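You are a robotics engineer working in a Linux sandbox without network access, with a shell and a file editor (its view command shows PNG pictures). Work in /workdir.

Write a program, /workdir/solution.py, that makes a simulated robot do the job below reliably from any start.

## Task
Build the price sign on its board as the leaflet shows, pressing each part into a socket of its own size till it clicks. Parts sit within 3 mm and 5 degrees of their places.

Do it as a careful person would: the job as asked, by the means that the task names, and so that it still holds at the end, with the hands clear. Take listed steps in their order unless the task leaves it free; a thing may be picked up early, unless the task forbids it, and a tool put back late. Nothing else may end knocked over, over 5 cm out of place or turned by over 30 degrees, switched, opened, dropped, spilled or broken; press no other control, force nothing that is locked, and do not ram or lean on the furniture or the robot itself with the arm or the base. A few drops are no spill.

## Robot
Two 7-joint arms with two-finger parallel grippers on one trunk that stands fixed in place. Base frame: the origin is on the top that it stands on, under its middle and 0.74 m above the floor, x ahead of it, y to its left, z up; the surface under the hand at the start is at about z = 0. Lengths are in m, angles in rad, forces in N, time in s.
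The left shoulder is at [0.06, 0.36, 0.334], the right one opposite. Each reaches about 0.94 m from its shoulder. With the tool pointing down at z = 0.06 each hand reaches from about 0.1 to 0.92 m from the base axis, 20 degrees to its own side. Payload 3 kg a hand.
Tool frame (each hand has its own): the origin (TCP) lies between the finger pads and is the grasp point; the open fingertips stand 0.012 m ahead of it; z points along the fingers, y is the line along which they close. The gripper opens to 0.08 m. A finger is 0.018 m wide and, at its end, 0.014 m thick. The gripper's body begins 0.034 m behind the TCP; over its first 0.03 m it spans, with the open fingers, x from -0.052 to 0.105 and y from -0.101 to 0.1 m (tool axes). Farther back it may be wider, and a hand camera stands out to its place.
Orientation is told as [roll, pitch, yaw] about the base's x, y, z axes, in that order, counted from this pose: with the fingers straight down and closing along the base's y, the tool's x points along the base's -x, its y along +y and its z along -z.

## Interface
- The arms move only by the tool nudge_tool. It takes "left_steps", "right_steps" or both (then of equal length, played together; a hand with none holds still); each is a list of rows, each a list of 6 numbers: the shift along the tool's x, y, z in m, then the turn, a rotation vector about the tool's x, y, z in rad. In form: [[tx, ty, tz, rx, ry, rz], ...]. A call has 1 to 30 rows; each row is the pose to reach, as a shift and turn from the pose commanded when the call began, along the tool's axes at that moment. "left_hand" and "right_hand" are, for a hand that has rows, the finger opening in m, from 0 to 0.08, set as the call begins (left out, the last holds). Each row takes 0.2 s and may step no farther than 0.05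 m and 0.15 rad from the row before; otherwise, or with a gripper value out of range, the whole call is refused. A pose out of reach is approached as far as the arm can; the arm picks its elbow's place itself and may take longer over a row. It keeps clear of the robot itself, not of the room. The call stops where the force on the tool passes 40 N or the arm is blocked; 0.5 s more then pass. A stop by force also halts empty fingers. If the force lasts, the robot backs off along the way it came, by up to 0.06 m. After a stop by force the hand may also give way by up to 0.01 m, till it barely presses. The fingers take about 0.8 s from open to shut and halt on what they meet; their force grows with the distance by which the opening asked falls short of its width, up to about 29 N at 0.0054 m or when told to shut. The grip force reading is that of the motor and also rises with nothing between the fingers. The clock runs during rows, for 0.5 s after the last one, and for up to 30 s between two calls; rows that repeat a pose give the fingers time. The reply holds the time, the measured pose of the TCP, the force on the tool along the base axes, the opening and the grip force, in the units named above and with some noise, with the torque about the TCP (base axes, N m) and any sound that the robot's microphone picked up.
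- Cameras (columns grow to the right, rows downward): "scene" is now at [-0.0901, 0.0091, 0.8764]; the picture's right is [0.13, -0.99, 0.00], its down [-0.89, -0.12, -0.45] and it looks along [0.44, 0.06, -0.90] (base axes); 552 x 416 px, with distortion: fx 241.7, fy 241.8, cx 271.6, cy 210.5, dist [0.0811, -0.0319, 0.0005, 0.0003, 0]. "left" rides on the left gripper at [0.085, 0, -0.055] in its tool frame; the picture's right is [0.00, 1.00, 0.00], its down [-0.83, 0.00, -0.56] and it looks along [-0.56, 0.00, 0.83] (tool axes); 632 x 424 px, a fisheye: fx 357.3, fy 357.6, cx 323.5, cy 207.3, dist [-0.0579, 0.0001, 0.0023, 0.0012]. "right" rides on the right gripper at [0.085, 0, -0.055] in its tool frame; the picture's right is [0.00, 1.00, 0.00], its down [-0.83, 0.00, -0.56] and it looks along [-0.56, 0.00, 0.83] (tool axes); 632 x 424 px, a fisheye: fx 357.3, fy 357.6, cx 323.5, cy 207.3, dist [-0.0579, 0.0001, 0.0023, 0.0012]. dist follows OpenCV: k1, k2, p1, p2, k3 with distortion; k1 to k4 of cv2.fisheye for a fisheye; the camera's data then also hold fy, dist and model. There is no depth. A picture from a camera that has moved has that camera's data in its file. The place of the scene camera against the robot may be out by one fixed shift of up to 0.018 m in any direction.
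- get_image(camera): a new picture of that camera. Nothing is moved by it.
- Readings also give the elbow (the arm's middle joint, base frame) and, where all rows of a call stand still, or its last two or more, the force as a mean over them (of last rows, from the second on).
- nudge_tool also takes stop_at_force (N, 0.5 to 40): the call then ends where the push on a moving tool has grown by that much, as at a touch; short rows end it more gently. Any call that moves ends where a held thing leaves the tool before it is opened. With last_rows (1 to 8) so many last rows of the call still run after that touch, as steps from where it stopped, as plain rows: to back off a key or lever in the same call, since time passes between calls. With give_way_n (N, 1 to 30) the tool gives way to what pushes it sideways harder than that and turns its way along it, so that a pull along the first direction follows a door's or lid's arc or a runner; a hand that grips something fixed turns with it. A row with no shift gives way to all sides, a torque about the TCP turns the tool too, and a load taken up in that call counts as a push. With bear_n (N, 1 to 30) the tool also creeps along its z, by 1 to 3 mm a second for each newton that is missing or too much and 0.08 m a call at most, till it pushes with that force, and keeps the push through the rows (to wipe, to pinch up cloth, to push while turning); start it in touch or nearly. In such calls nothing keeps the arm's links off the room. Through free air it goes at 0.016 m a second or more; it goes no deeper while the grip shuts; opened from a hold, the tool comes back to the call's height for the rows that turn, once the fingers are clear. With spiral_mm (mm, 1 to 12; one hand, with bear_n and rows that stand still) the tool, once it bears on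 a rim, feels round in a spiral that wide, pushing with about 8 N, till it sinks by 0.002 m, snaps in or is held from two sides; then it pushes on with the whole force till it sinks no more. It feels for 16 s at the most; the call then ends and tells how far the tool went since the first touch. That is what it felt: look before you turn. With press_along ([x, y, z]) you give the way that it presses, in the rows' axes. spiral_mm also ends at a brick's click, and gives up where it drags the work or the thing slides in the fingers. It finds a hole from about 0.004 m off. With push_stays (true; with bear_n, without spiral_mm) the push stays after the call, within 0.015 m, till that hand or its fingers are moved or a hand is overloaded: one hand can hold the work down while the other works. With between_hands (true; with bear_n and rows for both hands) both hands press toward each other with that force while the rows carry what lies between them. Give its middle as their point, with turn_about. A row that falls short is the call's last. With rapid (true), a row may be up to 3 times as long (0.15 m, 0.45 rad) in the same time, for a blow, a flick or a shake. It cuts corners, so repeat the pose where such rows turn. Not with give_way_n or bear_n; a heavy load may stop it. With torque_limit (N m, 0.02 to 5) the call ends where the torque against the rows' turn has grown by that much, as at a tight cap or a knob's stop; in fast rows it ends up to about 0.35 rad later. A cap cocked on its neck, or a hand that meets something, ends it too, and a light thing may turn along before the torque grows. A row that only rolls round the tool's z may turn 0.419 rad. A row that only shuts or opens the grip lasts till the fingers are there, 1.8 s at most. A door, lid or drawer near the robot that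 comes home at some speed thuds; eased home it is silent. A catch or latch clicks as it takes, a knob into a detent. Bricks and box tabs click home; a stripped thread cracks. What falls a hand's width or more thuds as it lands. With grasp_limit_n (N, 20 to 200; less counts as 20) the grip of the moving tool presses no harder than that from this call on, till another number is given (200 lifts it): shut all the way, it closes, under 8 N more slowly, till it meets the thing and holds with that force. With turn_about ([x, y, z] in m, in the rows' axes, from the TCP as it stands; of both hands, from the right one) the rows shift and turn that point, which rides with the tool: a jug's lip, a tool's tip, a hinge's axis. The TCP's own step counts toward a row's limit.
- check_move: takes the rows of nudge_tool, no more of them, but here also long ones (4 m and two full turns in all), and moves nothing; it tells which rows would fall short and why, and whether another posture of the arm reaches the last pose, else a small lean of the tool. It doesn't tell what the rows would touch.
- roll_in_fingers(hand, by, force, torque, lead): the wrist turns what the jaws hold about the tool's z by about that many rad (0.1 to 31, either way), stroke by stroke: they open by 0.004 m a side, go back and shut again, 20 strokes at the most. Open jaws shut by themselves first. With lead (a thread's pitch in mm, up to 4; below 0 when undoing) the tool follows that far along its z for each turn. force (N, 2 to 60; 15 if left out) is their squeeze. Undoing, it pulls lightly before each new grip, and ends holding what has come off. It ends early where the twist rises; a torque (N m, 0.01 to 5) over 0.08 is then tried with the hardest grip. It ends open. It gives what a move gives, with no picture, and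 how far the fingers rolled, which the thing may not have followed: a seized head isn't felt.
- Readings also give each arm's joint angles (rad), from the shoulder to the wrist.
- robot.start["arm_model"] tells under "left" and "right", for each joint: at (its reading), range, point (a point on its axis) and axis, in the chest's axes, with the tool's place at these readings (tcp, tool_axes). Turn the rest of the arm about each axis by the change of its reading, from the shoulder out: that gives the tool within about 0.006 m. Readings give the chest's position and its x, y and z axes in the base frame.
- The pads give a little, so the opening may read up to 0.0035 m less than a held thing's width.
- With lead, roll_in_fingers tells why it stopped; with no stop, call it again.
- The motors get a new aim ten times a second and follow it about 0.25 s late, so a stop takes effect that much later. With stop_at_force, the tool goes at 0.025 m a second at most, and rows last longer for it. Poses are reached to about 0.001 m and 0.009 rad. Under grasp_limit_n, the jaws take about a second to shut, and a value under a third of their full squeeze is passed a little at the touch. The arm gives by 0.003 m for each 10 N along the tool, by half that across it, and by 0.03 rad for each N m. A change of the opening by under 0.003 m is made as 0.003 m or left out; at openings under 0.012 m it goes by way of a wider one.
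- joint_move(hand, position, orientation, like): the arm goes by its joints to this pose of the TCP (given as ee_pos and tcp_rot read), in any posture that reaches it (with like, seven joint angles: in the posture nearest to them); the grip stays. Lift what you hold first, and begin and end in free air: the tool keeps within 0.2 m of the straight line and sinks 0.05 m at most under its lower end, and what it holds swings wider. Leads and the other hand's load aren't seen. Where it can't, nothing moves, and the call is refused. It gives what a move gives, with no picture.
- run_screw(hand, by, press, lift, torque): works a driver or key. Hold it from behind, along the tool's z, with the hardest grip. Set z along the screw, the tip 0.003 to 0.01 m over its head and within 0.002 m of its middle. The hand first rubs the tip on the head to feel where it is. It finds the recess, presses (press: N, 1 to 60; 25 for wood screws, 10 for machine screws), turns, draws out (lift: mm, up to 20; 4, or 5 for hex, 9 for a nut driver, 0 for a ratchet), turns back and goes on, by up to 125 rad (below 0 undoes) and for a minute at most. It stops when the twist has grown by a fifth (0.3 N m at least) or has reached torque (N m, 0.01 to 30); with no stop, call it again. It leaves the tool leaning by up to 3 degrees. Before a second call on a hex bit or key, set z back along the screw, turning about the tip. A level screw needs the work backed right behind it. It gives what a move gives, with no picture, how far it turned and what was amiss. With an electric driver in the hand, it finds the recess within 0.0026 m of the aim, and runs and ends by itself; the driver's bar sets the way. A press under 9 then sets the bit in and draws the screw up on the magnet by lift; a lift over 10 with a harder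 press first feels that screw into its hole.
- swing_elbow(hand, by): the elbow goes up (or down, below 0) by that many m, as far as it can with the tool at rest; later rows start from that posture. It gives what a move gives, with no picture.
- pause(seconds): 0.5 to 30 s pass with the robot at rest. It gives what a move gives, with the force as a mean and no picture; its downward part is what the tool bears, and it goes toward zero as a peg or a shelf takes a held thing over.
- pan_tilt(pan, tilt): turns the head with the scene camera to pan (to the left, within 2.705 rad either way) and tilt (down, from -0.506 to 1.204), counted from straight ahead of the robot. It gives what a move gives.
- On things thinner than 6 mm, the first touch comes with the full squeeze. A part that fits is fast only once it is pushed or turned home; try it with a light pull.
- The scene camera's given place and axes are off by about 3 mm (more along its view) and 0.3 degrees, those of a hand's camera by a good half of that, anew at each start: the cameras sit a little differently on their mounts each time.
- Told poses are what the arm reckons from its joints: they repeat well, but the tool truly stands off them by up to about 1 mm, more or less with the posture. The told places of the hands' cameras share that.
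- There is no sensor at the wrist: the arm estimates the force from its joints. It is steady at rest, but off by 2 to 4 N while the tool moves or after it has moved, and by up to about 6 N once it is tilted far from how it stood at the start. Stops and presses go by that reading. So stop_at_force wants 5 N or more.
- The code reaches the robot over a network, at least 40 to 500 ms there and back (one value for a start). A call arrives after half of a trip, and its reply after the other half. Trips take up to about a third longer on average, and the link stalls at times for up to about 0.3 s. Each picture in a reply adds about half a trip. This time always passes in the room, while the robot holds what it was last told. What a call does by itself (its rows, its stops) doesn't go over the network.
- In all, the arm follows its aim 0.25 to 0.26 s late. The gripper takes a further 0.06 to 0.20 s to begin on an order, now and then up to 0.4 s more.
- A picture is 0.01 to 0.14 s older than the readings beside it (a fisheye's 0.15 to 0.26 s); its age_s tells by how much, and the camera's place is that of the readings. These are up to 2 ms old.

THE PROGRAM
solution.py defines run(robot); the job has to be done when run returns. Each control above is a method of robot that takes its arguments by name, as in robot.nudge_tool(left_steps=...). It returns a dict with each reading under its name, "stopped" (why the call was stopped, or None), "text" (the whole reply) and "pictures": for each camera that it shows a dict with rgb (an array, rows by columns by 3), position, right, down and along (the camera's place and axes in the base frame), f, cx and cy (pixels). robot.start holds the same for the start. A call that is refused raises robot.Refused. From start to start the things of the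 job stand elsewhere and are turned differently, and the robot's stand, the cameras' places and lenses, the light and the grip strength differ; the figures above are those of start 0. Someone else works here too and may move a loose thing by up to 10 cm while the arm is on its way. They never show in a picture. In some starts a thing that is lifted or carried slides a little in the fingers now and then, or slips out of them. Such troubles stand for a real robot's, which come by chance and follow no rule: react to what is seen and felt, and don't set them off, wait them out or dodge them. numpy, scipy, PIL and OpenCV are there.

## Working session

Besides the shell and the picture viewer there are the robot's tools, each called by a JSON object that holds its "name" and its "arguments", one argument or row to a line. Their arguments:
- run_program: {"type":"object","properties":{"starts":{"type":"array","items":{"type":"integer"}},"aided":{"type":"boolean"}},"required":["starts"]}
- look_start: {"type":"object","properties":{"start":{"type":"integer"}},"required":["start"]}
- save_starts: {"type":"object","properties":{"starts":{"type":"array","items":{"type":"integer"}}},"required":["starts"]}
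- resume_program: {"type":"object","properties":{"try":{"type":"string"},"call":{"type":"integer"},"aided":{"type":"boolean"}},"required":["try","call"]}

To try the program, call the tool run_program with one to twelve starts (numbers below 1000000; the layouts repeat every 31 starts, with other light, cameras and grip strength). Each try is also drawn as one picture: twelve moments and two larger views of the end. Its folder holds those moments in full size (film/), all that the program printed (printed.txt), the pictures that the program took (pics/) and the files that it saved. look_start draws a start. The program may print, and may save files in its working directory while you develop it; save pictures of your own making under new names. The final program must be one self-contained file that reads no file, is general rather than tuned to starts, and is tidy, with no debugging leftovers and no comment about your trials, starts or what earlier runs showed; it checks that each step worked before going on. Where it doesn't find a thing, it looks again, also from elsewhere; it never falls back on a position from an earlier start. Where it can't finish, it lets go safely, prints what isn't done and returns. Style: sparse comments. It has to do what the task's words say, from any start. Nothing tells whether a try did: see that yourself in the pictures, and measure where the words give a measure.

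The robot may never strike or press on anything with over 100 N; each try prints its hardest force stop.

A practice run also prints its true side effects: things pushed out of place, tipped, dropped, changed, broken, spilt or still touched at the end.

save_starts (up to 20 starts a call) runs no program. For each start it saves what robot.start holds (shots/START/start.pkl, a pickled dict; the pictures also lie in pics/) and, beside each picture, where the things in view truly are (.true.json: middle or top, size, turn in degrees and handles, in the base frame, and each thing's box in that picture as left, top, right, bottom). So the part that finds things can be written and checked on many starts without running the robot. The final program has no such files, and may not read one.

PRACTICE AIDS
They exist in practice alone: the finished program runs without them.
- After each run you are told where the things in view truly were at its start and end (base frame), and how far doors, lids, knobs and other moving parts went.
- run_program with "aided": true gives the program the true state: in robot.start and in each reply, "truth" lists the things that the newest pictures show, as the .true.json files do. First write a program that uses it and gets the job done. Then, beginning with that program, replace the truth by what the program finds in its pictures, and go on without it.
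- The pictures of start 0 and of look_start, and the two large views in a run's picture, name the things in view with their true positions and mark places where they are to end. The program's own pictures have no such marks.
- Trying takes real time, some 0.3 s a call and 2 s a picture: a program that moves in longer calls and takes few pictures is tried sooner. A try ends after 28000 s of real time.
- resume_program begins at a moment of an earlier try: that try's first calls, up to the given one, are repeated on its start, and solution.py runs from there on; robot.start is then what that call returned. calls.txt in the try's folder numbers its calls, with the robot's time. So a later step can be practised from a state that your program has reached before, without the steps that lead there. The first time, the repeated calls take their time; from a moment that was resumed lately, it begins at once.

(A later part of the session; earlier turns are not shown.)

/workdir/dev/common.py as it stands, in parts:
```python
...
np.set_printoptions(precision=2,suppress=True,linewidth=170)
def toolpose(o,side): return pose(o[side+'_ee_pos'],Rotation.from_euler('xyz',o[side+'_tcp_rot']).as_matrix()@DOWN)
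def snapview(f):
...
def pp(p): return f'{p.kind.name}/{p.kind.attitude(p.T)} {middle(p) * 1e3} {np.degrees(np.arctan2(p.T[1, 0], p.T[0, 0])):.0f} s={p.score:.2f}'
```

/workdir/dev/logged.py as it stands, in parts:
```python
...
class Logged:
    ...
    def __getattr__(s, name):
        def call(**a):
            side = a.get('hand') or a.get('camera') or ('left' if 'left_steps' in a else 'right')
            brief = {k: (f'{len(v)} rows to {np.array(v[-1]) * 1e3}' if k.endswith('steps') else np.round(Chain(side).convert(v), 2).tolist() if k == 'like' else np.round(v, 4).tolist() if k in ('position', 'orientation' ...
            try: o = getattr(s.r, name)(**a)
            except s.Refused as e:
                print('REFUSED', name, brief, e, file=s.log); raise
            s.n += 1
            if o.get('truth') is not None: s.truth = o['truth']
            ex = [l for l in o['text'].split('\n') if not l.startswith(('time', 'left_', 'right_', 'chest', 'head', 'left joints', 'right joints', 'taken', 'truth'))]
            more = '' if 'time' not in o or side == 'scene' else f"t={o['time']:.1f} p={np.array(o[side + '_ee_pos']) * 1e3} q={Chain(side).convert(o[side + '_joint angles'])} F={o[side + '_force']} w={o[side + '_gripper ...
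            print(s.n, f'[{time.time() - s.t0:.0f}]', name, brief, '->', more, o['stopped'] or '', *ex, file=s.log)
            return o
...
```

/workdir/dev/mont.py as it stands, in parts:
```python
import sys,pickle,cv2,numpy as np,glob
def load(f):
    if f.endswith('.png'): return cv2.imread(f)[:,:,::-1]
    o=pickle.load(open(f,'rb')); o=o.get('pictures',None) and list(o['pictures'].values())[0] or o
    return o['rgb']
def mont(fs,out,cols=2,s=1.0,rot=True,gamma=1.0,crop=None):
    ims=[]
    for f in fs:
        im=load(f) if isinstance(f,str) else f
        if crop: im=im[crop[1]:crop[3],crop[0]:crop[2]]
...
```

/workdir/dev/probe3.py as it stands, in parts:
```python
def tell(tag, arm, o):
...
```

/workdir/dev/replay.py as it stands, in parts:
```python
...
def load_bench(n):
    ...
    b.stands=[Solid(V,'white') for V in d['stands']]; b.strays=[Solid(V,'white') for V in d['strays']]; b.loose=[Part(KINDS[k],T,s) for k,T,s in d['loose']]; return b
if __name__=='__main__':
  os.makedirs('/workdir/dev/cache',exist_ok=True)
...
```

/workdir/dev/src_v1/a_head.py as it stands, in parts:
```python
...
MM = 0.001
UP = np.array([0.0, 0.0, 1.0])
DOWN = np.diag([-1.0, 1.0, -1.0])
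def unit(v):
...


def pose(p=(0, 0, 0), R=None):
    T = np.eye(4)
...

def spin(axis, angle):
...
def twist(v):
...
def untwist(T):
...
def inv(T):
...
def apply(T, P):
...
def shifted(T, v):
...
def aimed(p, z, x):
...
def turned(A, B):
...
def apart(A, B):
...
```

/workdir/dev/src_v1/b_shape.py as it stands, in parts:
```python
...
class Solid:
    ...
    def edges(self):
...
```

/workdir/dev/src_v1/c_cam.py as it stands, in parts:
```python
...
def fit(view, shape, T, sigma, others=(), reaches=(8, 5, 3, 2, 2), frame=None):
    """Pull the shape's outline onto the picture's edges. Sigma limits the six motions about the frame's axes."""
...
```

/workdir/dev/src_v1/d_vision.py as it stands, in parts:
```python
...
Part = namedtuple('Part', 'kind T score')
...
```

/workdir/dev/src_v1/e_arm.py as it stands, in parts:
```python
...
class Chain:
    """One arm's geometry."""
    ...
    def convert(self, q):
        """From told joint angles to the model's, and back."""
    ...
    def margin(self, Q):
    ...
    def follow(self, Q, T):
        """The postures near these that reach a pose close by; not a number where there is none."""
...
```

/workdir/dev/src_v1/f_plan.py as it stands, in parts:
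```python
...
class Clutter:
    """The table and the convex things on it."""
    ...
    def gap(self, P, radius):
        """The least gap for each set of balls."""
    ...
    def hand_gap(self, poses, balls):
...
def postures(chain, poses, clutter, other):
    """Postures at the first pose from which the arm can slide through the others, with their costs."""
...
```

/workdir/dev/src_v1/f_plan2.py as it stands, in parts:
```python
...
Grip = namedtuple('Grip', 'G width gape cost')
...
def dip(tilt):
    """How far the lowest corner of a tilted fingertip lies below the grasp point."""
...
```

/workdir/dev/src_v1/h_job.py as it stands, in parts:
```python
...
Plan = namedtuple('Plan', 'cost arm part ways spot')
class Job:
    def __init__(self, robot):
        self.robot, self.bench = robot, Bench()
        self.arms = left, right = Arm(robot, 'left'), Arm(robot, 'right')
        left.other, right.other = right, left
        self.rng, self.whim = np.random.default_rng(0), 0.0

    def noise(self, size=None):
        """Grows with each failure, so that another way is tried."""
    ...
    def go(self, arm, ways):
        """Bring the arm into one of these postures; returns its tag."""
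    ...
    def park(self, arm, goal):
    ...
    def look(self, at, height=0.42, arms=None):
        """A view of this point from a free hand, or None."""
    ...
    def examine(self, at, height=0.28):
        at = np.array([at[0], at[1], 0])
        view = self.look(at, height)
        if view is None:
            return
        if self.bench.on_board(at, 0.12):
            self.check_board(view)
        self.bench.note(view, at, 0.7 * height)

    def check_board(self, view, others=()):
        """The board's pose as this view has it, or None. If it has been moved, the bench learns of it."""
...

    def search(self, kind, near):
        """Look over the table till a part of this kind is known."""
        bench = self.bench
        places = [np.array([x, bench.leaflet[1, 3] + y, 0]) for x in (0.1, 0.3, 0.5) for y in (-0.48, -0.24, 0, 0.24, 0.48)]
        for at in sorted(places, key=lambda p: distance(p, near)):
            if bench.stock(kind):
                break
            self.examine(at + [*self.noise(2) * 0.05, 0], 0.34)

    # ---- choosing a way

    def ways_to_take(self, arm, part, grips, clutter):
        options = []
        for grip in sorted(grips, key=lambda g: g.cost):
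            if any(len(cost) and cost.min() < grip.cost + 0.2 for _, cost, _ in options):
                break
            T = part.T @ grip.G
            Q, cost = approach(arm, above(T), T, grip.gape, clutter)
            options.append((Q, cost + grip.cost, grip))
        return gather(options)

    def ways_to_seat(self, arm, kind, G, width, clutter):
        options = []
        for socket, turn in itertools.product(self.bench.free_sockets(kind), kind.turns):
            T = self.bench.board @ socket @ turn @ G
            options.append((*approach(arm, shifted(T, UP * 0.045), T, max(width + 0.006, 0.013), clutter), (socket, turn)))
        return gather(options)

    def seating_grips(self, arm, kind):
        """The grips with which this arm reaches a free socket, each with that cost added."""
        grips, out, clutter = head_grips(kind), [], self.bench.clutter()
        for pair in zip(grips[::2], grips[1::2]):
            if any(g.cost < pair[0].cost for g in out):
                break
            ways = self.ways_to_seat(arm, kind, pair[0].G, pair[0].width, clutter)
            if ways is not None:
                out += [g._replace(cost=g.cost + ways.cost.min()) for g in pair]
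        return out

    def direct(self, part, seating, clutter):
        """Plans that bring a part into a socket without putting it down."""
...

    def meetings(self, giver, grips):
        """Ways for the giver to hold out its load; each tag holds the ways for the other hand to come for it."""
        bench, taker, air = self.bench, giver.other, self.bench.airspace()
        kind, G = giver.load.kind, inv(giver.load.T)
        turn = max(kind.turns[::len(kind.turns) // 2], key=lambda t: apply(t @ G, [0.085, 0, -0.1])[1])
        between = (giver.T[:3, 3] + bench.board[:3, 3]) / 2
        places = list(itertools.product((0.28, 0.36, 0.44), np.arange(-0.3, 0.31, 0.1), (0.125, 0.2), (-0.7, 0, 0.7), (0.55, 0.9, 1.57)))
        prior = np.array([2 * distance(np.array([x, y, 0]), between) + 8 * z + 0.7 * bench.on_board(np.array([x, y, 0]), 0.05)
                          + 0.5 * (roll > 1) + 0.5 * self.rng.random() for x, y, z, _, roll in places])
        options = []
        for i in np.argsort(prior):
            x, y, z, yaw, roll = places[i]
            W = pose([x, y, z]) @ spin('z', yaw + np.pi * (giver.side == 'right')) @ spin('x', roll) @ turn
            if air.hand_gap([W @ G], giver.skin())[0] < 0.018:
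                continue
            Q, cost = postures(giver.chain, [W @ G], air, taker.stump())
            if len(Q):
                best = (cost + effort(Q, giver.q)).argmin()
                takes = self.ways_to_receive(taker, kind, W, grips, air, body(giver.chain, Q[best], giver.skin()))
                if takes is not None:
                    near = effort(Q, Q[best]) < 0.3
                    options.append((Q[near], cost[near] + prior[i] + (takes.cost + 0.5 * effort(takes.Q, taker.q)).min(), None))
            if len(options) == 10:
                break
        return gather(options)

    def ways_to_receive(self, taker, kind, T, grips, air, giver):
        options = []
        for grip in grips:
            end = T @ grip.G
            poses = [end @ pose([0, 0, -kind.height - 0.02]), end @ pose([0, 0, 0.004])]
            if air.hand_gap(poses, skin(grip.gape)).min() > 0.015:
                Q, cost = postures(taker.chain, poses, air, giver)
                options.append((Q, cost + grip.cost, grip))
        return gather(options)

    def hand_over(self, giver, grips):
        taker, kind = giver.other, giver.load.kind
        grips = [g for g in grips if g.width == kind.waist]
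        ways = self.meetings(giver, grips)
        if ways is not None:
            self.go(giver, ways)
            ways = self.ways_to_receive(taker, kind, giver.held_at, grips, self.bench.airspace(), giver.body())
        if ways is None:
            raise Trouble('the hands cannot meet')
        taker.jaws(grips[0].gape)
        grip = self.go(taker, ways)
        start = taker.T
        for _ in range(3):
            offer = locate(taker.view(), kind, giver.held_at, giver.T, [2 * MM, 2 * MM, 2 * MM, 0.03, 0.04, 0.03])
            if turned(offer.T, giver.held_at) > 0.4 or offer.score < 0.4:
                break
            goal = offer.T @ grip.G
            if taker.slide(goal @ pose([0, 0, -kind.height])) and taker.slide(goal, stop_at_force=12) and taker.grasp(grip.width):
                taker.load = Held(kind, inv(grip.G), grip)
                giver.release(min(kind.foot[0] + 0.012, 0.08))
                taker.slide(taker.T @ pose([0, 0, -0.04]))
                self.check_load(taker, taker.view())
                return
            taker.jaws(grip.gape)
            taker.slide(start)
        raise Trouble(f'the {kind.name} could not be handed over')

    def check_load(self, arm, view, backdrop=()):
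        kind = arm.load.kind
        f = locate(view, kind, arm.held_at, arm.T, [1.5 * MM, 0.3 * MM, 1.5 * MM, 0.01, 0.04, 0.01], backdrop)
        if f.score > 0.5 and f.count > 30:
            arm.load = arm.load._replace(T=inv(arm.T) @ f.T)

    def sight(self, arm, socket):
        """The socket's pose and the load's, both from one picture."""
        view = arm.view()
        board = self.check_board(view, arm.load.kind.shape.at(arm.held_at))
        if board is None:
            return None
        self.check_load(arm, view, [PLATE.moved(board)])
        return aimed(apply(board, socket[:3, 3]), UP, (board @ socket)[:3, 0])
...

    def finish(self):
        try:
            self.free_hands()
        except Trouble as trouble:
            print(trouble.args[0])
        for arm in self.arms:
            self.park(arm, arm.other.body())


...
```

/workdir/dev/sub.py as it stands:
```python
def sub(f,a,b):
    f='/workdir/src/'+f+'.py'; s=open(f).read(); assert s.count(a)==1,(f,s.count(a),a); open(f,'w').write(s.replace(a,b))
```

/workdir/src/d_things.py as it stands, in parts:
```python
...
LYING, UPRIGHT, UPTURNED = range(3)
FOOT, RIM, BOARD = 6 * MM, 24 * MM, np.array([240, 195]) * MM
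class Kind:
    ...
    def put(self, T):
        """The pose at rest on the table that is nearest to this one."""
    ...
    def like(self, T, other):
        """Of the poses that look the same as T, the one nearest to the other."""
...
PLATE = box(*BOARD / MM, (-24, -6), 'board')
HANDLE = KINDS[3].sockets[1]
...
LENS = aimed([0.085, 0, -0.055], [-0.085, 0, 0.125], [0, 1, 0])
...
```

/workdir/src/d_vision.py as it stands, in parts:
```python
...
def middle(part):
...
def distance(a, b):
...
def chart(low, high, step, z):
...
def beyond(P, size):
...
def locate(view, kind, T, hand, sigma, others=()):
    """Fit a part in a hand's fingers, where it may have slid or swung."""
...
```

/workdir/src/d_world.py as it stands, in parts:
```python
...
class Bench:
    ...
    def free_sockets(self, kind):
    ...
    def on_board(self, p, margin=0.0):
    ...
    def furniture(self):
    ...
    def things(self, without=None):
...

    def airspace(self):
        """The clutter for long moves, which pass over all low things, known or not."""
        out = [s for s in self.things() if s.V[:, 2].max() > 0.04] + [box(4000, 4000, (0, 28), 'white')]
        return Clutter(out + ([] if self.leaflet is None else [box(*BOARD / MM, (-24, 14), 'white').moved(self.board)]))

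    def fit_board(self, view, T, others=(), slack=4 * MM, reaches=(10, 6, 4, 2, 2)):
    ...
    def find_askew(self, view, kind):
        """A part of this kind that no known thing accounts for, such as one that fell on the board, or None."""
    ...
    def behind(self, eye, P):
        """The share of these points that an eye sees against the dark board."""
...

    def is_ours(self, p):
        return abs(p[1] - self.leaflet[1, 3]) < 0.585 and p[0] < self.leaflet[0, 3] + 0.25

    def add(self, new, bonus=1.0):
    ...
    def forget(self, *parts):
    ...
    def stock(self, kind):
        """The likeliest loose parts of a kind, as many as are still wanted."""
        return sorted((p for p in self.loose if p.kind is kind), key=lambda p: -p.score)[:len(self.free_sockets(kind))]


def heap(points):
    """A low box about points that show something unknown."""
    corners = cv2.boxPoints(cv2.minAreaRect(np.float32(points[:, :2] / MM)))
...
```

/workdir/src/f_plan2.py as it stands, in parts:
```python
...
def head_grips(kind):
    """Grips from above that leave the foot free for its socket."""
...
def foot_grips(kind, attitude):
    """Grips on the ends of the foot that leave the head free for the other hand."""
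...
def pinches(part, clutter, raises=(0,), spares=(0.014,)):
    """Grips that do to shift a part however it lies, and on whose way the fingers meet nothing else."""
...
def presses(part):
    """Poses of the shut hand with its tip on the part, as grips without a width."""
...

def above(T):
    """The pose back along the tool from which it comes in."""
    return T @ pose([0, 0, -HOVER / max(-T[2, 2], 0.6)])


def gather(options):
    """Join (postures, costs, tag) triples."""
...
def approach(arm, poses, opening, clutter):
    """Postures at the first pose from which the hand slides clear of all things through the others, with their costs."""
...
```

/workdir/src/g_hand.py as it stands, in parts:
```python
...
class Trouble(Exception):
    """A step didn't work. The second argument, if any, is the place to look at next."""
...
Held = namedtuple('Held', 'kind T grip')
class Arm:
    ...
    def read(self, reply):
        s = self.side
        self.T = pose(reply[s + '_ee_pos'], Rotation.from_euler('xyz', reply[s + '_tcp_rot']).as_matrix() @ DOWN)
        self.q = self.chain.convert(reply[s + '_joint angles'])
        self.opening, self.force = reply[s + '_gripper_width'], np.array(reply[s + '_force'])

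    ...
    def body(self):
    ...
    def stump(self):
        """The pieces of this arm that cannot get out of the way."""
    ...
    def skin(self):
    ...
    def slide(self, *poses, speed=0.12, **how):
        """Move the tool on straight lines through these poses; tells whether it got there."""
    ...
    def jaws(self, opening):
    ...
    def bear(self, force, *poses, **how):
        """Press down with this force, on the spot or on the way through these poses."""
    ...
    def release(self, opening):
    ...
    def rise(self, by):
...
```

```bash
cd /workdir/dev; python3 - <<'E'
s=open('/workdir/src/h_job.py').read()
head=s[:s.index("    def search(self, kind, near):")]
head=head.replace("""        self.rng, self.whim = np.random.default_rng(0), 0.0
""","""        self.rng, self.whim, self.board_shift = np.random.default_rng(0), 0.0, np.zeros(3)
""")
head=head.replace("""        if view is None:
            return
        if self.bench.on_board(at, 0.12):
            self.check_board(view)
        self.bench.note(view, at, 0.7 * height)
""","""        if view is not None:
            if self.bench.on_board(at, 0.15):
                self.check_board(view)
            self.bench.note(view, at, 0.7 * height)
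        return view
""")
rest='''    def search(self, kind, near):
        """Look over the table and the board till every wanted part of this kind is known."""
        bench = self.bench
        places = [np.array([x, bench.leaflet[1, 3] + y, 0]) for x in (0.1, 0.3, 0.5) for y in (-0.48, -0.24, 0, 0.24, 0.48)]
        for at in [near] + sorted(places + [bench.board[:3, 3]], key=lambda p: distance(p, near)):
            if not bench.lacks(kind):
                break
            view = self.examine(at + [*self.noise(2) * 0.04, 0], 0.3)
            part = view and bench.lacks(kind) and bench.find_askew(view, kind)
            if part:
                view = self.look(middle(part), 0.19)
                self.rescue(view and bench.find_askew(view, kind) or part)

    # ---- choosing a way

    def ways_to_take(self, arm, part, grips, clutter, then=None):
        """Ways to come down with one of these grips and, if a shift is given, to move on by it."""
        options, best = [], np.inf
        for grip in sorted(grips, key=lambda g: g.cost):
            if best < grip.cost + 0.2 or len(options) > 11:
                break
            T = part.T @ grip.G
            Q, cost = approach(arm, [above(T), T] + ([] if then is None else [shifted(T, then)]), grip.gape, clutter)
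            if len(Q):
                options.append((Q, cost + grip.cost, grip))
                best = min(best, cost.min() + grip.cost)
        return gather(options)

    def takes(self, part, grips, clutter, then=None):
        """Each arm that gets at the part with its ways, the better first."""
        takes = [(arm, self.ways_to_take(arm, part, grips, clutter, then)) for arm in self.arms]
        return sorted(((a, w) for a, w in takes if w is not None), key=lambda t: t[1].cost.min() + self.noise())

    @staticmethod
    def ways_to_seat(arm, kind, grip, board, sockets, clutter):
        options = []
        for socket, turn in itertools.product(sockets, kind.turns):
            T = board @ socket @ turn @ grip.G
            options.append((*approach(arm, [shifted(T, UP * 0.045), T], parting(grip), clutter), (socket, turn)))
        return gather(options)

    def seating_grips(self, arm, kind, board, sockets, clutter):
        """The grips with which this arm reaches one of these sockets, each with that cost added."""
        grips, out = head_grips(kind), []
        for pair in zip(grips[::2], grips[1::2]):
            if any(g.cost < pair[0].cost + 0.5 and g.width == kind.waist for g in out):
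                break
            ways = self.ways_to_seat(arm, kind, pair[0], board, sockets, clutter)
            if ways is not None:
                out += [g._replace(cost=g.cost + ways.cost.min()) for g in pair]
        return out

    def direct(self, part, seating, clutter):
        """Plans that bring a part into a socket without putting it down."""
        attitude, plans = part.kind.attitude(part.T), []
        for arm in self.arms:
            grips = seating[arm]
            if attitude != UPRIGHT:
                then = [g.cost for g in seating[arm.other] if g.width == part.kind.waist]
                grips = [g._replace(cost=g.cost + min(then)) for g in foot_grips(part.kind, attitude) if then]
            ways = self.ways_to_take(arm, part, grips, clutter)
            if ways is not None:
                plans.append(Plan(ways.cost.min() + self.noise(), arm, part, ways, None))
        return plans

    def spots(self, kind, rest, near, without=None):
        """Poses on free table, the nearest first."""
        bench = self.bench
        x, y, _ = bench.leaflet[:3, 3]
        grid = chart([0.18, y - 0.5], [x - 0.06, y + 0.5], 0.03, 0.0).reshape(-1, 3)
        room = bench.low_things(without).gap(grid[:, None] + [0, 0, 0.012], np.zeros(1))
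        cost = np.linalg.norm(grid - near * [1, 1, 0], axis=1) + 8 * np.maximum(kind.length / 2 + 0.035 - room, 0)
        cost += 3 * sum(np.maximum(abs(np.linalg.norm(grid - a.chain.base, axis=1) - 0.5) - 0.18, 0) for a in self.arms)
        chosen = []
        for i in np.argsort(cost + 0.1 * self.noise(len(grid))):
            if room[i] > kind.length / 2 + 0.008 and len(chosen) < 8 and all(distance(grid[i], p) > 0.05 for p in chosen):
                chosen.append(grid[i])
        return [pose(p) @ spin('z', yaw) @ rest for p in chosen for yaw in np.arange(8) * np.pi / 4]

    @staticmethod
    def ways_to_set_down(arm, T, grip, clutter):
        return gather([(*approach(arm, [above(T @ grip.G), T @ grip.G], grip.gape, clutter), T)])

    @staticmethod
    def shifting_grips(part, clutter):
        kind, attitude = part.kind, part.kind.attitude(part.T)
        grips = head_grips(kind) if attitude == UPRIGHT else foot_grips(kind, attitude)
        return grips + [g._replace(cost=g.cost + 0.5) for g in pinches(part, clutter) if not kind.finned]

    def detour(self, part, seating, clutter):
        """A plan that carries a part to where a direct plan exists."""
        kind = part.kind
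        for arm, ways in self.takes(part, self.shifting_grips(part, clutter), clutter):
            grip = ways.tags[(ways.cost + self.noise(len(ways.cost))).argmin()]
            own = np.array([tag is grip for tag in ways.tags])
            plans = []
            for spot in self.spots(kind, kind.rests[kind.attitude(part.T)], middle(part), part):
                down = self.ways_to_set_down(arm, spot, grip, clutter)
                then = [] if down is None else self.direct(Part(kind, spot, 1), seating, clutter)
                if then:
                    cost = 1 + ways.cost.min() + down.cost.min() + min(p.cost for p in then)
                    plans.append(Plan(cost, arm, part, gather([(ways.Q[own], ways.cost[own], grip)]), spot))
                if len(plans) == 4:
                    break
            if plans:
                return [min(plans, key=lambda p: p.cost)]
        return []

    def haul(self, part, seating, clutter):
        """A plan that drags a part out of a tight place with a fingertip."""
        low, V, moves = self.bench.low_things(part), apply(part.T, part.kind.shape.V), []
        for angle, far in itertools.product(np.arange(16) * np.pi / 8, (0.04, 0.08, 0.13)):
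            move = far * np.array([np.cos(angle), np.sin(angle), 0])
            gaps = low.gap(V + np.linspace(0, 1, 14)[:, None, None] * move, np.zeros(len(V)))
            moved = part._replace(T=shifted(part.T, move))
            if gaps.min() < min(gaps[0], 0.004) - MM or not self.bench.is_ours(middle(moved), 0.06):
                continue
            then = [p.cost for p in self.direct(moved, seating, clutter)] or [
                4 + w.cost.min() for _, w in self.takes(moved, self.shifting_grips(moved, clutter), clutter)]
            crosswise = np.linalg.norm(np.cross(unit(move), part.T[:3, 0]))
            moves.append((min(then, default=12) + crosswise + 5 * far - 30 * min(gaps[-1], 0.05) + self.noise(), move))
        grips = [g for g in presses(part) if clutter.hand_gap([part.T @ g.G], skin(0))[0] > 0]
        for cost, move in sorted(moves, key=lambda m: m[0])[:12]:
            for arm, ways in self.takes(part, grips, clutter, move):
                return [Plan(4 + cost + ways.cost.min(), arm, part, ways, shifted(part.T, move))]
        return []

    def choose(self, kind, seating):
        parts, plans = self.bench.stock(kind), []
        for planner, easy in ((self.direct, 4.5), (self.detour, 8), (self.haul, 0)):
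            plans += [p for part in parts for p in planner(part, seating, self.bench.clutter(part))]
            if any(p.cost < easy for p in plans):
                break
        if not plans:
            raise Trouble(f'no hand gets at the {kind.name}', middle(parts[self.rng.integers(len(parts))]))
        return min(plans, key=lambda p: p.cost)

    # ---- making room

    def hardship(self, board, limit=np.inf):
        """How hard the free sockets are to reach with the board at this pose, counted up to a limit."""
        bench = copy.copy(self.bench)
        bench.board, bench.loose, total = board, [], 0.0
        clutter = bench.clutter()
        for kind, socket in sorted(((k, S) for k in KINDS for S in bench.free_sockets(k)), key=lambda s: (board @ s[1])[0, 3]):
            grips = [g for arm in self.arms for g in self.seating_grips(arm, kind, board, [socket], clutter) if g.width == kind.waist]
            total += max(min((g.cost for g in grips), default=12) - 1.8, 0)
            if total > limit:
                break
        return total

    def roomier_board(self):
        """The small shift of the board, as x, y and turn from where it was found, that best frees its sockets."""
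        bench, walls = self.bench, Clutter(self.bench.furniture(), floor=-1.0)
        edge = np.vstack([np.linspace(a, b, 12) for a, b, _, _ in PLATE.edges()])
        loose = [apply(p.T, p.kind.shape.V) for p in bench.loose]
        tight = min(walls.gap(apply(bench.board, edge)[None], np.zeros(len(edge)))[0], 0.01)
        best = self.hardship(bench.board) - 1, None
        for turn, far, angle in itertools.product((0, 0.2, -0.2, 0.38, -0.38), (0.037, 0.022), np.arange(12) * np.pi / 6):
            shift = np.array([far * np.cos(angle), far * np.sin(angle), turn])
            board = shifted(bench.board, (shift - self.board_shift) * [1, 1, 0]) @ spin('z', turn - self.board_shift[2])
            cost = 20 * far + 3 * abs(turn) + 1.5 * sum(beyond(apply(inv(board), V), BOARD).min() < 0.004 for V in loose)
            if cost < best[0] and walls.gap(apply(board, edge)[None], np.zeros(len(edge)))[0] >= tight:
                best = min(best, (cost + self.hardship(board, best[0] - cost), shift), key=lambda b: b[0])
        return best[1]

    def shift_board(self, shift):
        """Take the board by the rim of a socket near its middle and slide it."""
        bench, step = self.bench, shift - self.board_shift
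        handle = Part(None, bench.board @ HANDLE, 1)
        grips = [Grip(aimed([0, 0, TIP_GAP + dip(tilt)], -UP, [1, 0, 0]) @ spin('z', half) @ spin('y', tilt), 0.0136, 0.021, 4 * abs(tilt))
                 for tilt in (0, 0.25, -0.25) for half in (0, np.pi)]
        for arm, ways in self.takes(handle, grips, bench.clutter(), step * [1, 1, 0])[:1]:
            grip = self.go(arm, ways)
            arm.jaws(grip.gape)
            board = self.check_board(arm.view())
            if board is None or apart(board @ HANDLE, handle.T) > 0.015:
                raise Trouble('the board is not where it was', handle.T[:3, 3])
            self.take(arm, pose(apply(board, HANDLE[:3, 3]), (bench.board @ HANDLE)[:3, :3]) @ grip.G, grip, 'board')
            board, hold = bench.board, inv(bench.board) @ shifted(arm.T, UP * 2.5 * MM)
            arm.slide(board @ hold)
            stages = [shifted(board, k * step * [1, 1, 0]) @ spin('z', k * step[2]) for k in np.linspace(0, 1, 13)[1:]]
            arm.slide(*[T @ hold for T in stages], stop_at_force=25)
            arm.rise(-1.5 * MM)
            bench.board = aimed([*(arm.T @ inv(hold))[:2, 3], RIM], UP, (arm.T @ inv(hold))[:3, 0])
            arm.release(grip.gape)
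            arm.slide(above(arm.T))
            self.examine(bench.board[:3, 3], 0.34)
            self.board_shift += [*(bench.board - board)[:2, 3], untwist(inv(board) @ bench.board)[5]]

    # ---- handling a part

    def come_over(self, arm, part, ways):
        """Hover over a part and look at it again; returns the part as it is now and the grip."""
        bench, kind, place = self.bench, part.kind, middle(part)
        grip = self.go(arm, ways)
        arm.jaws(grip.gape)
        view = arm.view()
        if bench.on_board(place, 0.1):
            self.check_board(view)
        seen = [p for p in bench.note(view, place, 0.11) if p.kind is kind and distance(middle(p), place) < 0.015]
        if not seen:
            arm.snags.append(arm.T)
            raise Trouble(f'the {kind.name} is not where it was', place)
        bench.add(seen[0])
        T = kind.like(seen[0].T, part.T)
        if turned(T, part.T) > 0.25 or bench.clutter(seen[0]).hand_gap([T @ grip.G], skin(grip.gape))[0] < -1.5 * MM:
            raise Trouble(f'the {kind.name} lies otherwise than it seemed')
        return seen[0], T @ grip.G, grip

    @staticmethod
    def take(arm, goal, grip, name):
        """Come down from above and shut the fingers on a thing."""
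        start = arm.T
        arrived = arm.slide(goal @ pose([0, 0, -0.035])) and arm.slide(goal, stop_at_force=12)
        if arrived and apart(arm.T, goal) > 0.8 * MM:
            arm.slide(goal)
        if not (arrived and arm.grasp(grip.width)):
            arm.snags.append(start)
            arm.jaws(grip.gape)
            arm.slide(start)
            raise Trouble(f'the fingers missed the {name}', goal[:3, 3])

    def pick(self, arm, part, ways):
        part, goal, grip = self.come_over(arm, part, ways)
        self.take(arm, goal, grip, part.kind.name)
        self.bench.forget(part)
        arm.load = Held(part.kind, inv(grip.G), grip)
        arm.slide(above(goal))

    def drag(self, arm, part, ways, spot):
        move = (spot - part.T)[:3, 3]
        _, goal, _ = self.come_over(arm, part, ways)
        arm.snags.append(arm.T)
        arm.slide(goal @ pose([0, 0, -0.025]))
        arm.slide(shifted(goal, UP * MM), stop_at_force=10)
        if apart(arm.T, goal) < 0.008:
            arm.bear(7)
            arm.bear(7, shifted(arm.T, move))
        arm.slide(above(arm.T))
        self.examine(middle(part) + move / 2, 0.25)

    def rescue(self, part):
        """Lift a part that lies askew and lay it on free table."""
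        clutter = self.bench.clutter()
        for arm, ways in self.takes(part, pinches(part, clutter, (0, 0.003, 0.006), (0.02, 0.012, 0.006)), clutter)[:1]:
            grip = self.go(arm, ways)
            start, goal = arm.T, part.T @ grip.G
            arm.snags.append(start)
            arm.jaws(grip.gape)
            arm.slide(goal, stop_at_force=8)
            arm.grasp(grip.width)
            if arm.opening > 3 * MM and arm.slide(shifted(arm.T, UP * 0.008), stop_at_force=7):
                arm.load = Held(part.kind, inv(goal) @ part.T, grip._replace(width=arm.opening))
            else:
                arm.jaws(grip.gape)
            arm.slide(start)
            if arm.load is None:
                raise Trouble(f'the fingers missed the fallen {part.kind.name}', middle(part))
            self.free_hands()

    def set_down(self, arm, spots):
        """Lay the load at the first of these poses that can be reached."""
        kind, T, grip = arm.load
        clutter, held = self.bench.clutter(), grip._replace(G=inv(T))
        for spot in spots:
            sunk = Clutter([]).hand_gap([spot @ held.G], skin(grip.gape))[0]
            spot = shifted(spot, UP * (max(-sunk, 0) + 0.5 * MM))
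            ways = self.ways_to_set_down(arm, spot, held, clutter)
            if ways is not None:
                self.go(arm, ways)
                arm.slide(spot @ held.G, stop_at_force=8)
                part = Part(kind, kind.put(arm.held_at), 0.3)
                arm.release(grip.gape)
                arm.slide(above(arm.T))
                self.bench.add(part)
                self.bench.note(arm.view(), middle(part), 0.11)
                return
        raise Trouble(f'there is no place for the {kind.name}')

    def free_hands(self):
        for arm in self.arms:
            if arm.load is not None:
                kind = arm.load.kind
                rest = min((r @ t for r in kind.rests for t in kind.turns), key=lambda r: (r @ inv(arm.load.T))[2, 2])
                self.set_down(arm, self.spots(kind, rest, arm.T[:3, 3]))

'''
a=s.index("    def meetings(self"); b=s.index("    def hand_over(self")
meet=s[a:b].replace("""                Q, cost = postures(taker.chain, poses, air, giver)
                options.append((Q, cost + grip.cost, grip))
""","""                Q, cost = postures(taker.chain, poses, air, giver)
                dark = kind.finned and self.bench.behind((poses[0] @ LENS)[:3, 3], apply(T, kind.shape.V))
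                options.append((Q, cost + grip.cost + 5 * dark, grip))
""")
tail='''    def hand_over(self, giver, grips):
        taker, kind = giver.other, giver.load.kind
        grips = [g._replace(gape=g.width + 0.02) for g in grips if g.width == kind.waist]
        ways = self.meetings(giver, grips)
        if ways is not None:
            self.go(giver, ways)
            ways = self.ways_to_receive(taker, kind, giver.held_at, grips, self.bench.airspace(), giver.body())
        if ways is None:
            raise Trouble('the hands cannot meet')
        taker.jaws(grips[0].gape)
        grip = self.go(taker, ways)
        start = taker.T
        for _ in range(3):
            view, offer = taker.view(), giver.held_at
            if self.stands_out(view, kind, offer):
                f = locate(view, kind, offer, giver.T, [2 * MM, 2 * MM, 2 * MM, 0.03, 0.04, 0.03])
                if turned(f.T, offer) > 0.4 or f.score < 0.4:
                    break
                offer = f.T
            goal = offer @ grip.G
            if taker.slide(goal @ pose([0, 0, -kind.height])) and taker.slide(goal, stop_at_force=12) and taker.grasp(grip.width):
                taker.load = Held(kind, inv(grip.G), grip)
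                giver.release(min(kind.foot[0] + 0.012, 0.08))
                taker.slide(taker.T @ pose([0, 0, -0.04]))
                return
            taker.jaws(grip.gape)
            taker.slide(start)
        raise Trouble(f'the {kind.name} could not be handed over')

    def stands_out(self, view, kind, T):
        return not kind.finned or self.bench.behind(view.eye, apply(T, kind.shape.V)) == 0

    def check_load(self, arm, view, backdrop=()):
        """Measure how the load sits in the fingers, if this view shows it."""
        kind = arm.load.kind
        if self.stands_out(view, kind, arm.held_at):
            f = locate(view, kind, arm.held_at, arm.T, [1.5 * MM, 0.3 * MM, 1.5 * MM, 0.01, 0.04, 0.01], backdrop)
            if f.score > 0.5 and f.count > 30:
                arm.load = arm.load._replace(T=inv(arm.T) @ f.T)

    def inspect_load(self, arm):
        """Hold the load over bare table and measure it there."""
        bench, air, options = self.bench, self.bench.airspace(), []
        V = apply(arm.load.T, arm.load.kind.shape.V)
        for spot in self.spots(arm.load.kind, pose(R=DOWN), bench.board[:3, 3]):
            T = shifted(spot, UP * 0.1)
            T = shifted(T, (spot[:3, 3] - apply(T, [-0.07, 0, 0.1])))
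            if bench.behind((T @ LENS)[:3, 3], apply(T, V)) == 0 and air.hand_gap([T], arm.skin())[0] > 0.018:
                options.append((*postures(arm.chain, [T], air, arm.other.stump()), None))
        ways = gather(options)
        if ways is not None:
            self.go(arm, ways)
            self.check_load(arm, arm.view())

    def sight(self, arm, socket):
        """The socket's pose and the load's, both from one picture."""
        view = arm.view()
        board = self.check_board(view, arm.load.kind.shape.at(arm.held_at))
        if board is None:
            return None
        self.check_load(arm, view, [PLATE.moved(board)])
        return aimed(apply(board, socket[:3, 3]), UP, (board @ socket)[:3, 0])

    def insert(self, arm):
        bench, kind = self.bench, arm.load.kind
        for attempt in range(5):
            if kind.finned:
                self.inspect_load(arm)
            grip = arm.load.grip._replace(G=inv(arm.load.T))
            ways = self.ways_to_seat(arm, kind, grip, bench.board, bench.free_sockets(kind), bench.clutter())
            if ways is None:
                break
            socket, turn = self.go(arm, ways)
            start, seat = arm.T, self.sight(arm, socket @ turn)
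            if seat is None:
                self.find_board_again(arm)
                continue
            if apart(shifted(seat, UP * 0.045), arm.held_at) > 0.02 or turned(seat, arm.held_at) > 0.3:
                continue
            arm.slide(shifted(seat, UP * 0.025) @ inv(arm.load.T))
            arm.slide(shifted(seat, UP * 0.01) @ inv(arm.load.T), stop_at_force=12)
            seat = self.sight(arm, socket @ turn)
            if seat is not None and apart(seat, arm.held_at) < 0.016 and self.press_home(arm, seat, attempt):
                arm.release(parting(grip))
                arm.rise(0.045)
                return self.confirm(arm, kind, socket)
            arm.snags.append(start)
            arm.rise(0.04)
        raise Trouble(f'the {kind.name} did not go into its socket')

    @staticmethod
    def press_home(arm, seat, attempt):
        """Push the load into the socket below it; tells whether it went in."""
        def sunk():
            return (inv(seat) @ arm.held_at)[2, 3] < 2.5 * MM

        arm.clicked = False
        if not arm.slide(shifted(seat, UP * 0.0075) @ inv(arm.load.T)):
            return False
        arm.bear(25, spiral_mm=3 + attempt)
        if not arm.clicked and (inv(seat) @ arm.held_at)[2, 3] < 4.5 * MM:
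            arm.slide(shifted(arm.T, UP * -0.007), stop_at_force=22)
        return arm.clicked or sunk() and (attempt > 1 or not arm.load.kind.finned)

    def find_board_again(self, arm):
        self.park(arm, arm.other.body())
        view = self.look(self.bench.board[:3, 3] * [1, 1, 0], arms=[arm.other])
        if view is None:
            arm.rise(0.02)
            view = arm.view()
        self.check_board(view)

    def proud(self, view, kind, socket):
        """How far a part stands above its seat: infinite if it isn't there, None if the view doesn't tell."""
        board = self.bench.fit_board(view, self.bench.board, kind.shape.at(self.bench.board @ socket))
        if kind.finned or board.score < 0.6:
            return None
        seat = board.T @ socket
        f = fit(view, kind.shape, seat, [0.3 * MM, 0.3 * MM, 3 * MM, 0.03, 0.03, 0.02], view.solids + [PLATE.moved(board.T)])
        off = untwist(inv(seat) @ f.T)
        return None if f.count < 25 else off[2] if f.score > 0.45 and np.hypot(*off[:2]) < 2 * MM else np.inf

    def confirm(self, arm, kind, socket):
        """See that the part is home; if it isn't, press on its top."""
        seat, start = self.bench.board @ socket, arm.T
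        for attempt in range(3):
            proud = self.proud(arm.view(), kind, socket)
            if arm.clicked and (proud is None or proud < 1.5 * MM or attempt) or attempt == 2 and proud is not None and proud < MM:
                return self.bench.seat(kind, socket)
            if attempt == 2 or proud == np.inf and not arm.clicked:
                break
            tool = min((seat @ spin('z', k * np.pi / 2) @ pose(R=DOWN) for k in range(4)), key=lambda T: turned(T, start))
            arm.jaws(0.0)
            arm.slide(shifted(tool, UP * (kind.height + 0.022)))
            arm.slide(shifted(tool, UP * (kind.height + 0.004)), speed=0.01, stop_at_force=24)
            arm.slide(start)
        raise Trouble(f'the {kind.name} is not in its socket', seat[:3, 3])

    # ---- the whole

    def mount(self, kind, near):
        """Bring one part of this kind nearer to its socket, or into it."""
        bench = self.bench
        self.search(kind, near)
        if not bench.stock(kind):
            raise Trouble(f'no {kind.name} was found')
        seating = {arm: self.seating_grips(arm, kind, bench.board, bench.free_sockets(kind), bench.clutter()) for arm in self.arms}
        if not any(g.cost < 5 and g.width == kind.waist for grips in seating.values() for g in grips):
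            shift = self.roomier_board()
            if shift is not None:
                return self.shift_board(shift)
        _, arm, part, ways, spot = self.choose(kind, seating)
        if ways.tags[0].width == 0:
            return self.drag(arm, part, ways, spot)
        self.pick(arm, part, ways)
        if spot is not None:
            return self.set_down(arm, [spot])
        if kind.attitude(part.T) != UPRIGHT:
            self.hand_over(arm, seating[arm.other])
            arm = arm.other
        self.insert(arm)

    def build(self, kind):
        failures, near, doubt = 0, self.bench.board[:3, 3], False
        while self.bench.free_sockets(kind) and failures < 12:
            wanted, self.whim = len(self.bench.free_sockets(kind)), min(0.4 * max(failures - 2, 0), 2.0)
            try:
                self.free_hands()
                if doubt and not self.bench.lacks(kind):
                    self.examine(near)
                doubt = False
                self.mount(kind, near)
            except Trouble as trouble:
                print('Trying again:', trouble.args[0])
                if len(trouble.args) > 1:
                    near, doubt = trouble.args[1], True
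            failures = 0 if len(self.bench.free_sockets(kind)) < wanted else failures + 1

'''
open('/workdir/src/h_job.py','w').write(head+rest+meet+tail+s[s.index("    def finish(self):"):])
from sub import sub
sub('f_plan2',"def above(T):",'''def parting(grip):
    """The opening with which the fingers let go among seated parts."""
    return max(grip.width + 0.006, 0.013)


def above(T):''')
sub('d_world',"""    def is_ours(self, p):
        return abs(p[1] - self.leaflet[1, 3]) < 0.585 and p[0] < self.leaflet[0, 3] + 0.25
""","""    def is_ours(self, p, margin=0.0):
        return abs(p[1] - self.leaflet[1, 3]) < 0.585 - margin and p[0] < self.leaflet[0, 3] + 0.25
""")
sub('d_world',"""    def airspace(self):""","""    def low_things(self, without=None):
        return Clutter([s for s in self.things(without) if s.V[:, 2].min() < 0.02], floor=-1.0)

    def airspace(self):""")
sub('d_world',"""[:len(self.free_sockets(kind))]
""","""[:len(self.free_sockets(kind))]

    def lacks(self, kind):
        return len(self.stock(kind)) < len(self.free_sockets(kind))
""")
E
cat > fake.py <<'E'
"""Kinematic stand-in for the robot with perception taken from the surveys: tests the planning only."""
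from replay import *
import common
from collections import Counter
class Refused(Exception): pass
class Fake:
    Refused=Refused
    def __init__(s,start):
        s.ch={a:Chain(a) for a in('left','right')}; s.q={a:s.ch[a].convert(start[a+'_joint angles']) for a in s.ch}; s.w={a:0.08 for a in s.ch}
        s.start={**start,**s.reply()}; s.moves=0; s.eff=0; s.short=0; s.next_width=None
    def reply(s,**k):
        o=dict(stopped=None,**k)
        for a,c in s.ch.items():
            T=c.tool(s.q[a]); o[a+'_ee_pos']=T[:3,3]; o[a+'_tcp_rot']=Rotation.from_matrix(T[:3,:3]@DOWN).as_euler('xyz'); o[a+'_joint angles']=c.convert(s.q[a]); o[a+'_gripper_width']=s.w[a]; o[a+'_force']=[0,0,0]
        return o
    def joint_move(s,hand,position,orientation,like):
        q=s.ch[hand].convert(like); s.moves+=1; s.eff+=abs(q-s.q[hand]).max(); s.q[hand]=q; return s.reply()
    def nudge_tool(s,**k):
        a='left' if 'left_steps' in k else 'right'; c=s.ch[a]; T=c.tool(s.q[a])
        for r in k[a+'_steps']:
            q=c.follow(s.q[a][None],T@twist(np.array(r)))[0]
            if np.isnan(q).any() or c.margin(q)<0: s.short+=1; break
            s.q[a]=q
        if a+'_hand' in k: s.w[a]=k[a+'_hand'] or s.next_width or 0; s.next_width=None
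        return s.reply(heard='snap' if 'bear_n' in k else None)
def play(n,verbose=False):
    start=pickle.load(open(f'/workdir/shots/{n}/start.pkl','rb')); robot=Fake(start); job=Job(robot); b=job.bench=load_bench(n)
    b.loose=[p for k in KINDS for p in b.stock(k)]
    b.loose=[p._replace(T=aimed(middle(p)*[1,1,0],UP,p.T[:3,0])@p.kind.rests[0]) if p.kind.attitude(p.T)==1 and p.kind.colour!='blue' else p for p in b.loose]
    world=list(b.loose); notes=[]; B=b.board
    def note(view,centre,radius):
        seen=[p for p in world if distance(middle(p),centre)<radius]
        for p in seen: b.add(p)
        return seen
    b.note=note; job.check_board=lambda *a:b.board; job.check_load=lambda *a:None; job.proud=lambda *a:0.0; job.search=lambda *a:None; job.examine=lambda *a:None; job.stands_out=lambda *a:False
    for arm in job.arms:
        arm.view=lambda:None
        def grasp(width,arm=arm):
            robot.next_width=width; ok=Arm.grasp(arm,width)
            world[:]=[p for p in world if p is not job.current]; return ok
        arm.grasp=grasp
    sd=job.set_down
    def set_down(arm,spots):
        old=list(b.loose); sd(arm,spots); world.extend(p for p in b.loose if not any(p is w for w in old)); notes.append('detour')
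    job.set_down=set_down
    dr=job.drag
    def drag(arm,part,ways,spot):
        dr(arm,part,ways,spot); new=part._replace(T=spot); world[:]=[new if p is part else p for p in world]; b.forget(part); b.add(new); notes.append(f'drag {part.kind.name[:9]} {np.round(middle(part)[:2]*1e3)}')
    job.drag=drag
    sb=job.shift_board
    def shift_board(shift):
        job.current=None; sb(shift); notes.append(f'shift {shift*1e3} at {len(b.seated)}')
    job.shift_board=shift_board
    ch=job.choose; costs=[]
    def choose(*a):
        t=time.time(); p=ch(*a); costs.append(p.cost); job.current=p.part
        if verbose: print('  ',p.arm.side,round(p.cost,2),pp(p.part),None if p.spot is None else p.spot[:3,3],f'{time.time()-t:.1f}s')
        return p
    job.choose=choose
    common.print=lambda *a:notes.append(a[-1])
    t=time.time()
    for arm in job.arms: arm.rise(0.38-arm.T[2,3])
    for k in KINDS: job.build(k)
    del common.print
    left=[pp(p) for p in world]
    print(n,f'{time.time()-t:.0f}s moves {robot.moves} short {robot.short} max {max(costs,default=0):.1f}',dict(Counter(notes)),'LEFT' if left else '',left or '',flush=True)
if __name__=='__main__':
    for n in map(int,sys.argv[1:]): play(n,len(sys.argv)==2)
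E
export OMP_NUM_THREADS=1; (python3 replay.py 26 >/dev/null; timeout 500 python3 fake.py 26 > /tmp/a.txt 2>&1 &  timeout 500 python3 fake.py 5 > /tmp/b.txt 2>&1; wait); cat /tmp/a.txt /tmp/b.txt | cut -c1-400
```

```text
   right 1.34 short red bar/0 [348.82 312.33   7.  ] 97 s=0.82 None 0.1s
   right 3.96 short red bar/0 [196.17 221.25   7.  ] 139 s=0.83 [0.23 0.17 0.01] 0.7s
   right 1.18 short red bar/0 [237.88 178.45   7.  ] 135 s=0.30 None 0.0s
   right 5.83 short red bar/0 [ 36.21 191.05   7.  ] -54 s=0.78 [0.37 0.13 0.01] 0.3s
   left 2.09 short red bar/0 [362.12 122.69   7.  ] -45 s=0.30 None 0.0s
   right 1.17 long red bar/0 [268.83 278.23   7.  ] 130 s=0.81 None 0.1s
   left 2.66 long red bar/0 [374.04 399.06   7.  ] -173 s=0.84 None 0.1s
   left 1.5 short green bar/0 [  72.67 -162.34    6.  ] 35 s=0.88 None 0.1s
   left 3.01 short green bar/0 [423.67  29.22   6.  ] -81 s=0.84 [0.38 0.05 0.01] 0.6s
   left 0.54 short green bar/0 [387.88  58.45   6.  ] 135 s=0.30 None 0.0s
   right 5.07 short green bar/0 [ 217.17 -411.81    6.  ] 101 s=0.78 [ 0.35 -0.27  0.01] 0.3s
   left 1.26 short green bar/0 [ 357.   -269.43    6.  ] 90 s=0.30 None 0.0s
   right 0.71 long green bar/0 [ 414.12 -310.51    6.  ] -91 s=0.88 None 0.1s
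   left 0.87 long green bar/0 [ 186.68 -193.21    6.  ] -72 s=0.88 None 0.1s
   right 1.71 long green bar/0 [ 271.61 -349.87    6.  ] -153 s=0.89 None 0.0s
   right 2.41 long green bar/0 [421.3  -36.08   6.  ] 161 s=0.86 [0.39 0.04 0.01] 0.2s
   left 0.52 long green bar/0 [390.    33.57   6.  ] -0 s=0.30 None 0.0s
   left 0.82 blue driver/1 [ 261.85 -196.81   11.  ] 89 s=0.57 None 0.0s
   left 2.14 yellow dot/0 [272.07 495.38   7.  ] -87 s=0.66 None 0.0s
   left 0.91 visor/0 [ 340.23 -202.9     5.67] 15 s=0.90 None 0.1s
   left 1.43 visor/0 [384.43 207.27   5.67] -113 s=0.93 None 0.0s
26 83s moves 168 short 0 max 5.8 {'detour': 5, 'shift [ 32.04 -18.5    0.  ] at 5': 12} LEFT ['long red bar/0 [414.6 291.5   7. ] 172 s=0.85', 'long red bar/0 [235.5  407.75   7.  ] -159 s=0.84']
   left 1.56 short red bar/0 [336.71 387.68   7.  ] 4 s=0.81 None 0.1s
   right 1.59 short red bar/0 [267.15 276.34   7.  ] -5 s=0.79 None 0.0s
   left 4.08 short red bar/0 [237.35 320.38   7.  ] -7 s=0.81 [0.38 0.29 0.01] 0.4s
   left 1.17 short red bar/0 [387.88 282.09   7.  ] 45 s=0.30 None 0.0s
   left 0.75 long red bar/0 [378.28 163.67   7.  ] 33 s=0.84 None 0.1s
   right 1.43 long red bar/0 [141.4  178.02   7.  ] 58 s=0.83 None 0.1s
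   right 2.75 long red bar/0 [132.96  41.99   7.  ] -6 s=0.81 None 0.0s
   left 3.59 long red bar/0 [142.55 -53.39   7.  ] 149 s=0.84 [ 0.19 -0.05  0.01] 0.3s
   left 0.74 long red bar/0 [183.   -50.03   7.  ] -90 s=0.30 None 0.0s
   left 0.71 short green bar/0 [ 179.63 -130.31    6.  ] 26 s=0.86 None 0.0s
   right 2.28 short green bar/0 [487.14 -68.63   6.  ] -157 s=0.81 [ 0.46 -0.09  0.01] 0.3s
   right 0.47 short green bar/0 [452.12 -82.15   6.  ] -135 s=0.30 None 0.0s
   left 1.17 long green bar/0 [ 353.67 -305.71    6.  ] -117 s=0.90 None 0.1s
   left 0.96 long green bar/0 [ 356.56 -233.21    6.  ] -112 s=0.85 None 0.1s
   left 1.44 long green bar/0 [ 295.39 -305.76    6.  ] 102 s=0.87 None 0.0s
   left 4.24 long green bar/0 [ 144.09 -200.57    6.  ] 37 s=0.87 [ 0.33 -0.19  0.01] 0.3s
   left 1.08 long green bar/0 [ 330.   -197.03    6.  ] 0 s=0.30 None 0.0s
   right 0.81 blue driver/1 [ 539.28 -319.69   11.  ] 91 s=0.72 None 0.0s
   right 0.97 yellow dot/0 [339.85 225.73   7.  ] -141 s=0.59 None 0.0s
   left 0.73 visor/0 [420.75 408.99   5.67] -50 s=0.83 None 0.1s
   right 3.87 visor/0 [ 480.08 -148.51    5.67] -134 s=0.88 [ 0.44 -0.22  0.01] 1.7s
   right 0.62 visor/0 [ 423.51 -205.08    5.67] -134 s=0.88 None 0.0s
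5 42s moves 160 short 0 max 4.2 {'detour': 4, 'no hand gets at the short green bar': 12, 'drag visor [ 480. -149.]': 1} LEFT ['short green bar/0 [ 145.24 -434.78    6.  ] -147 s=0.79']
```

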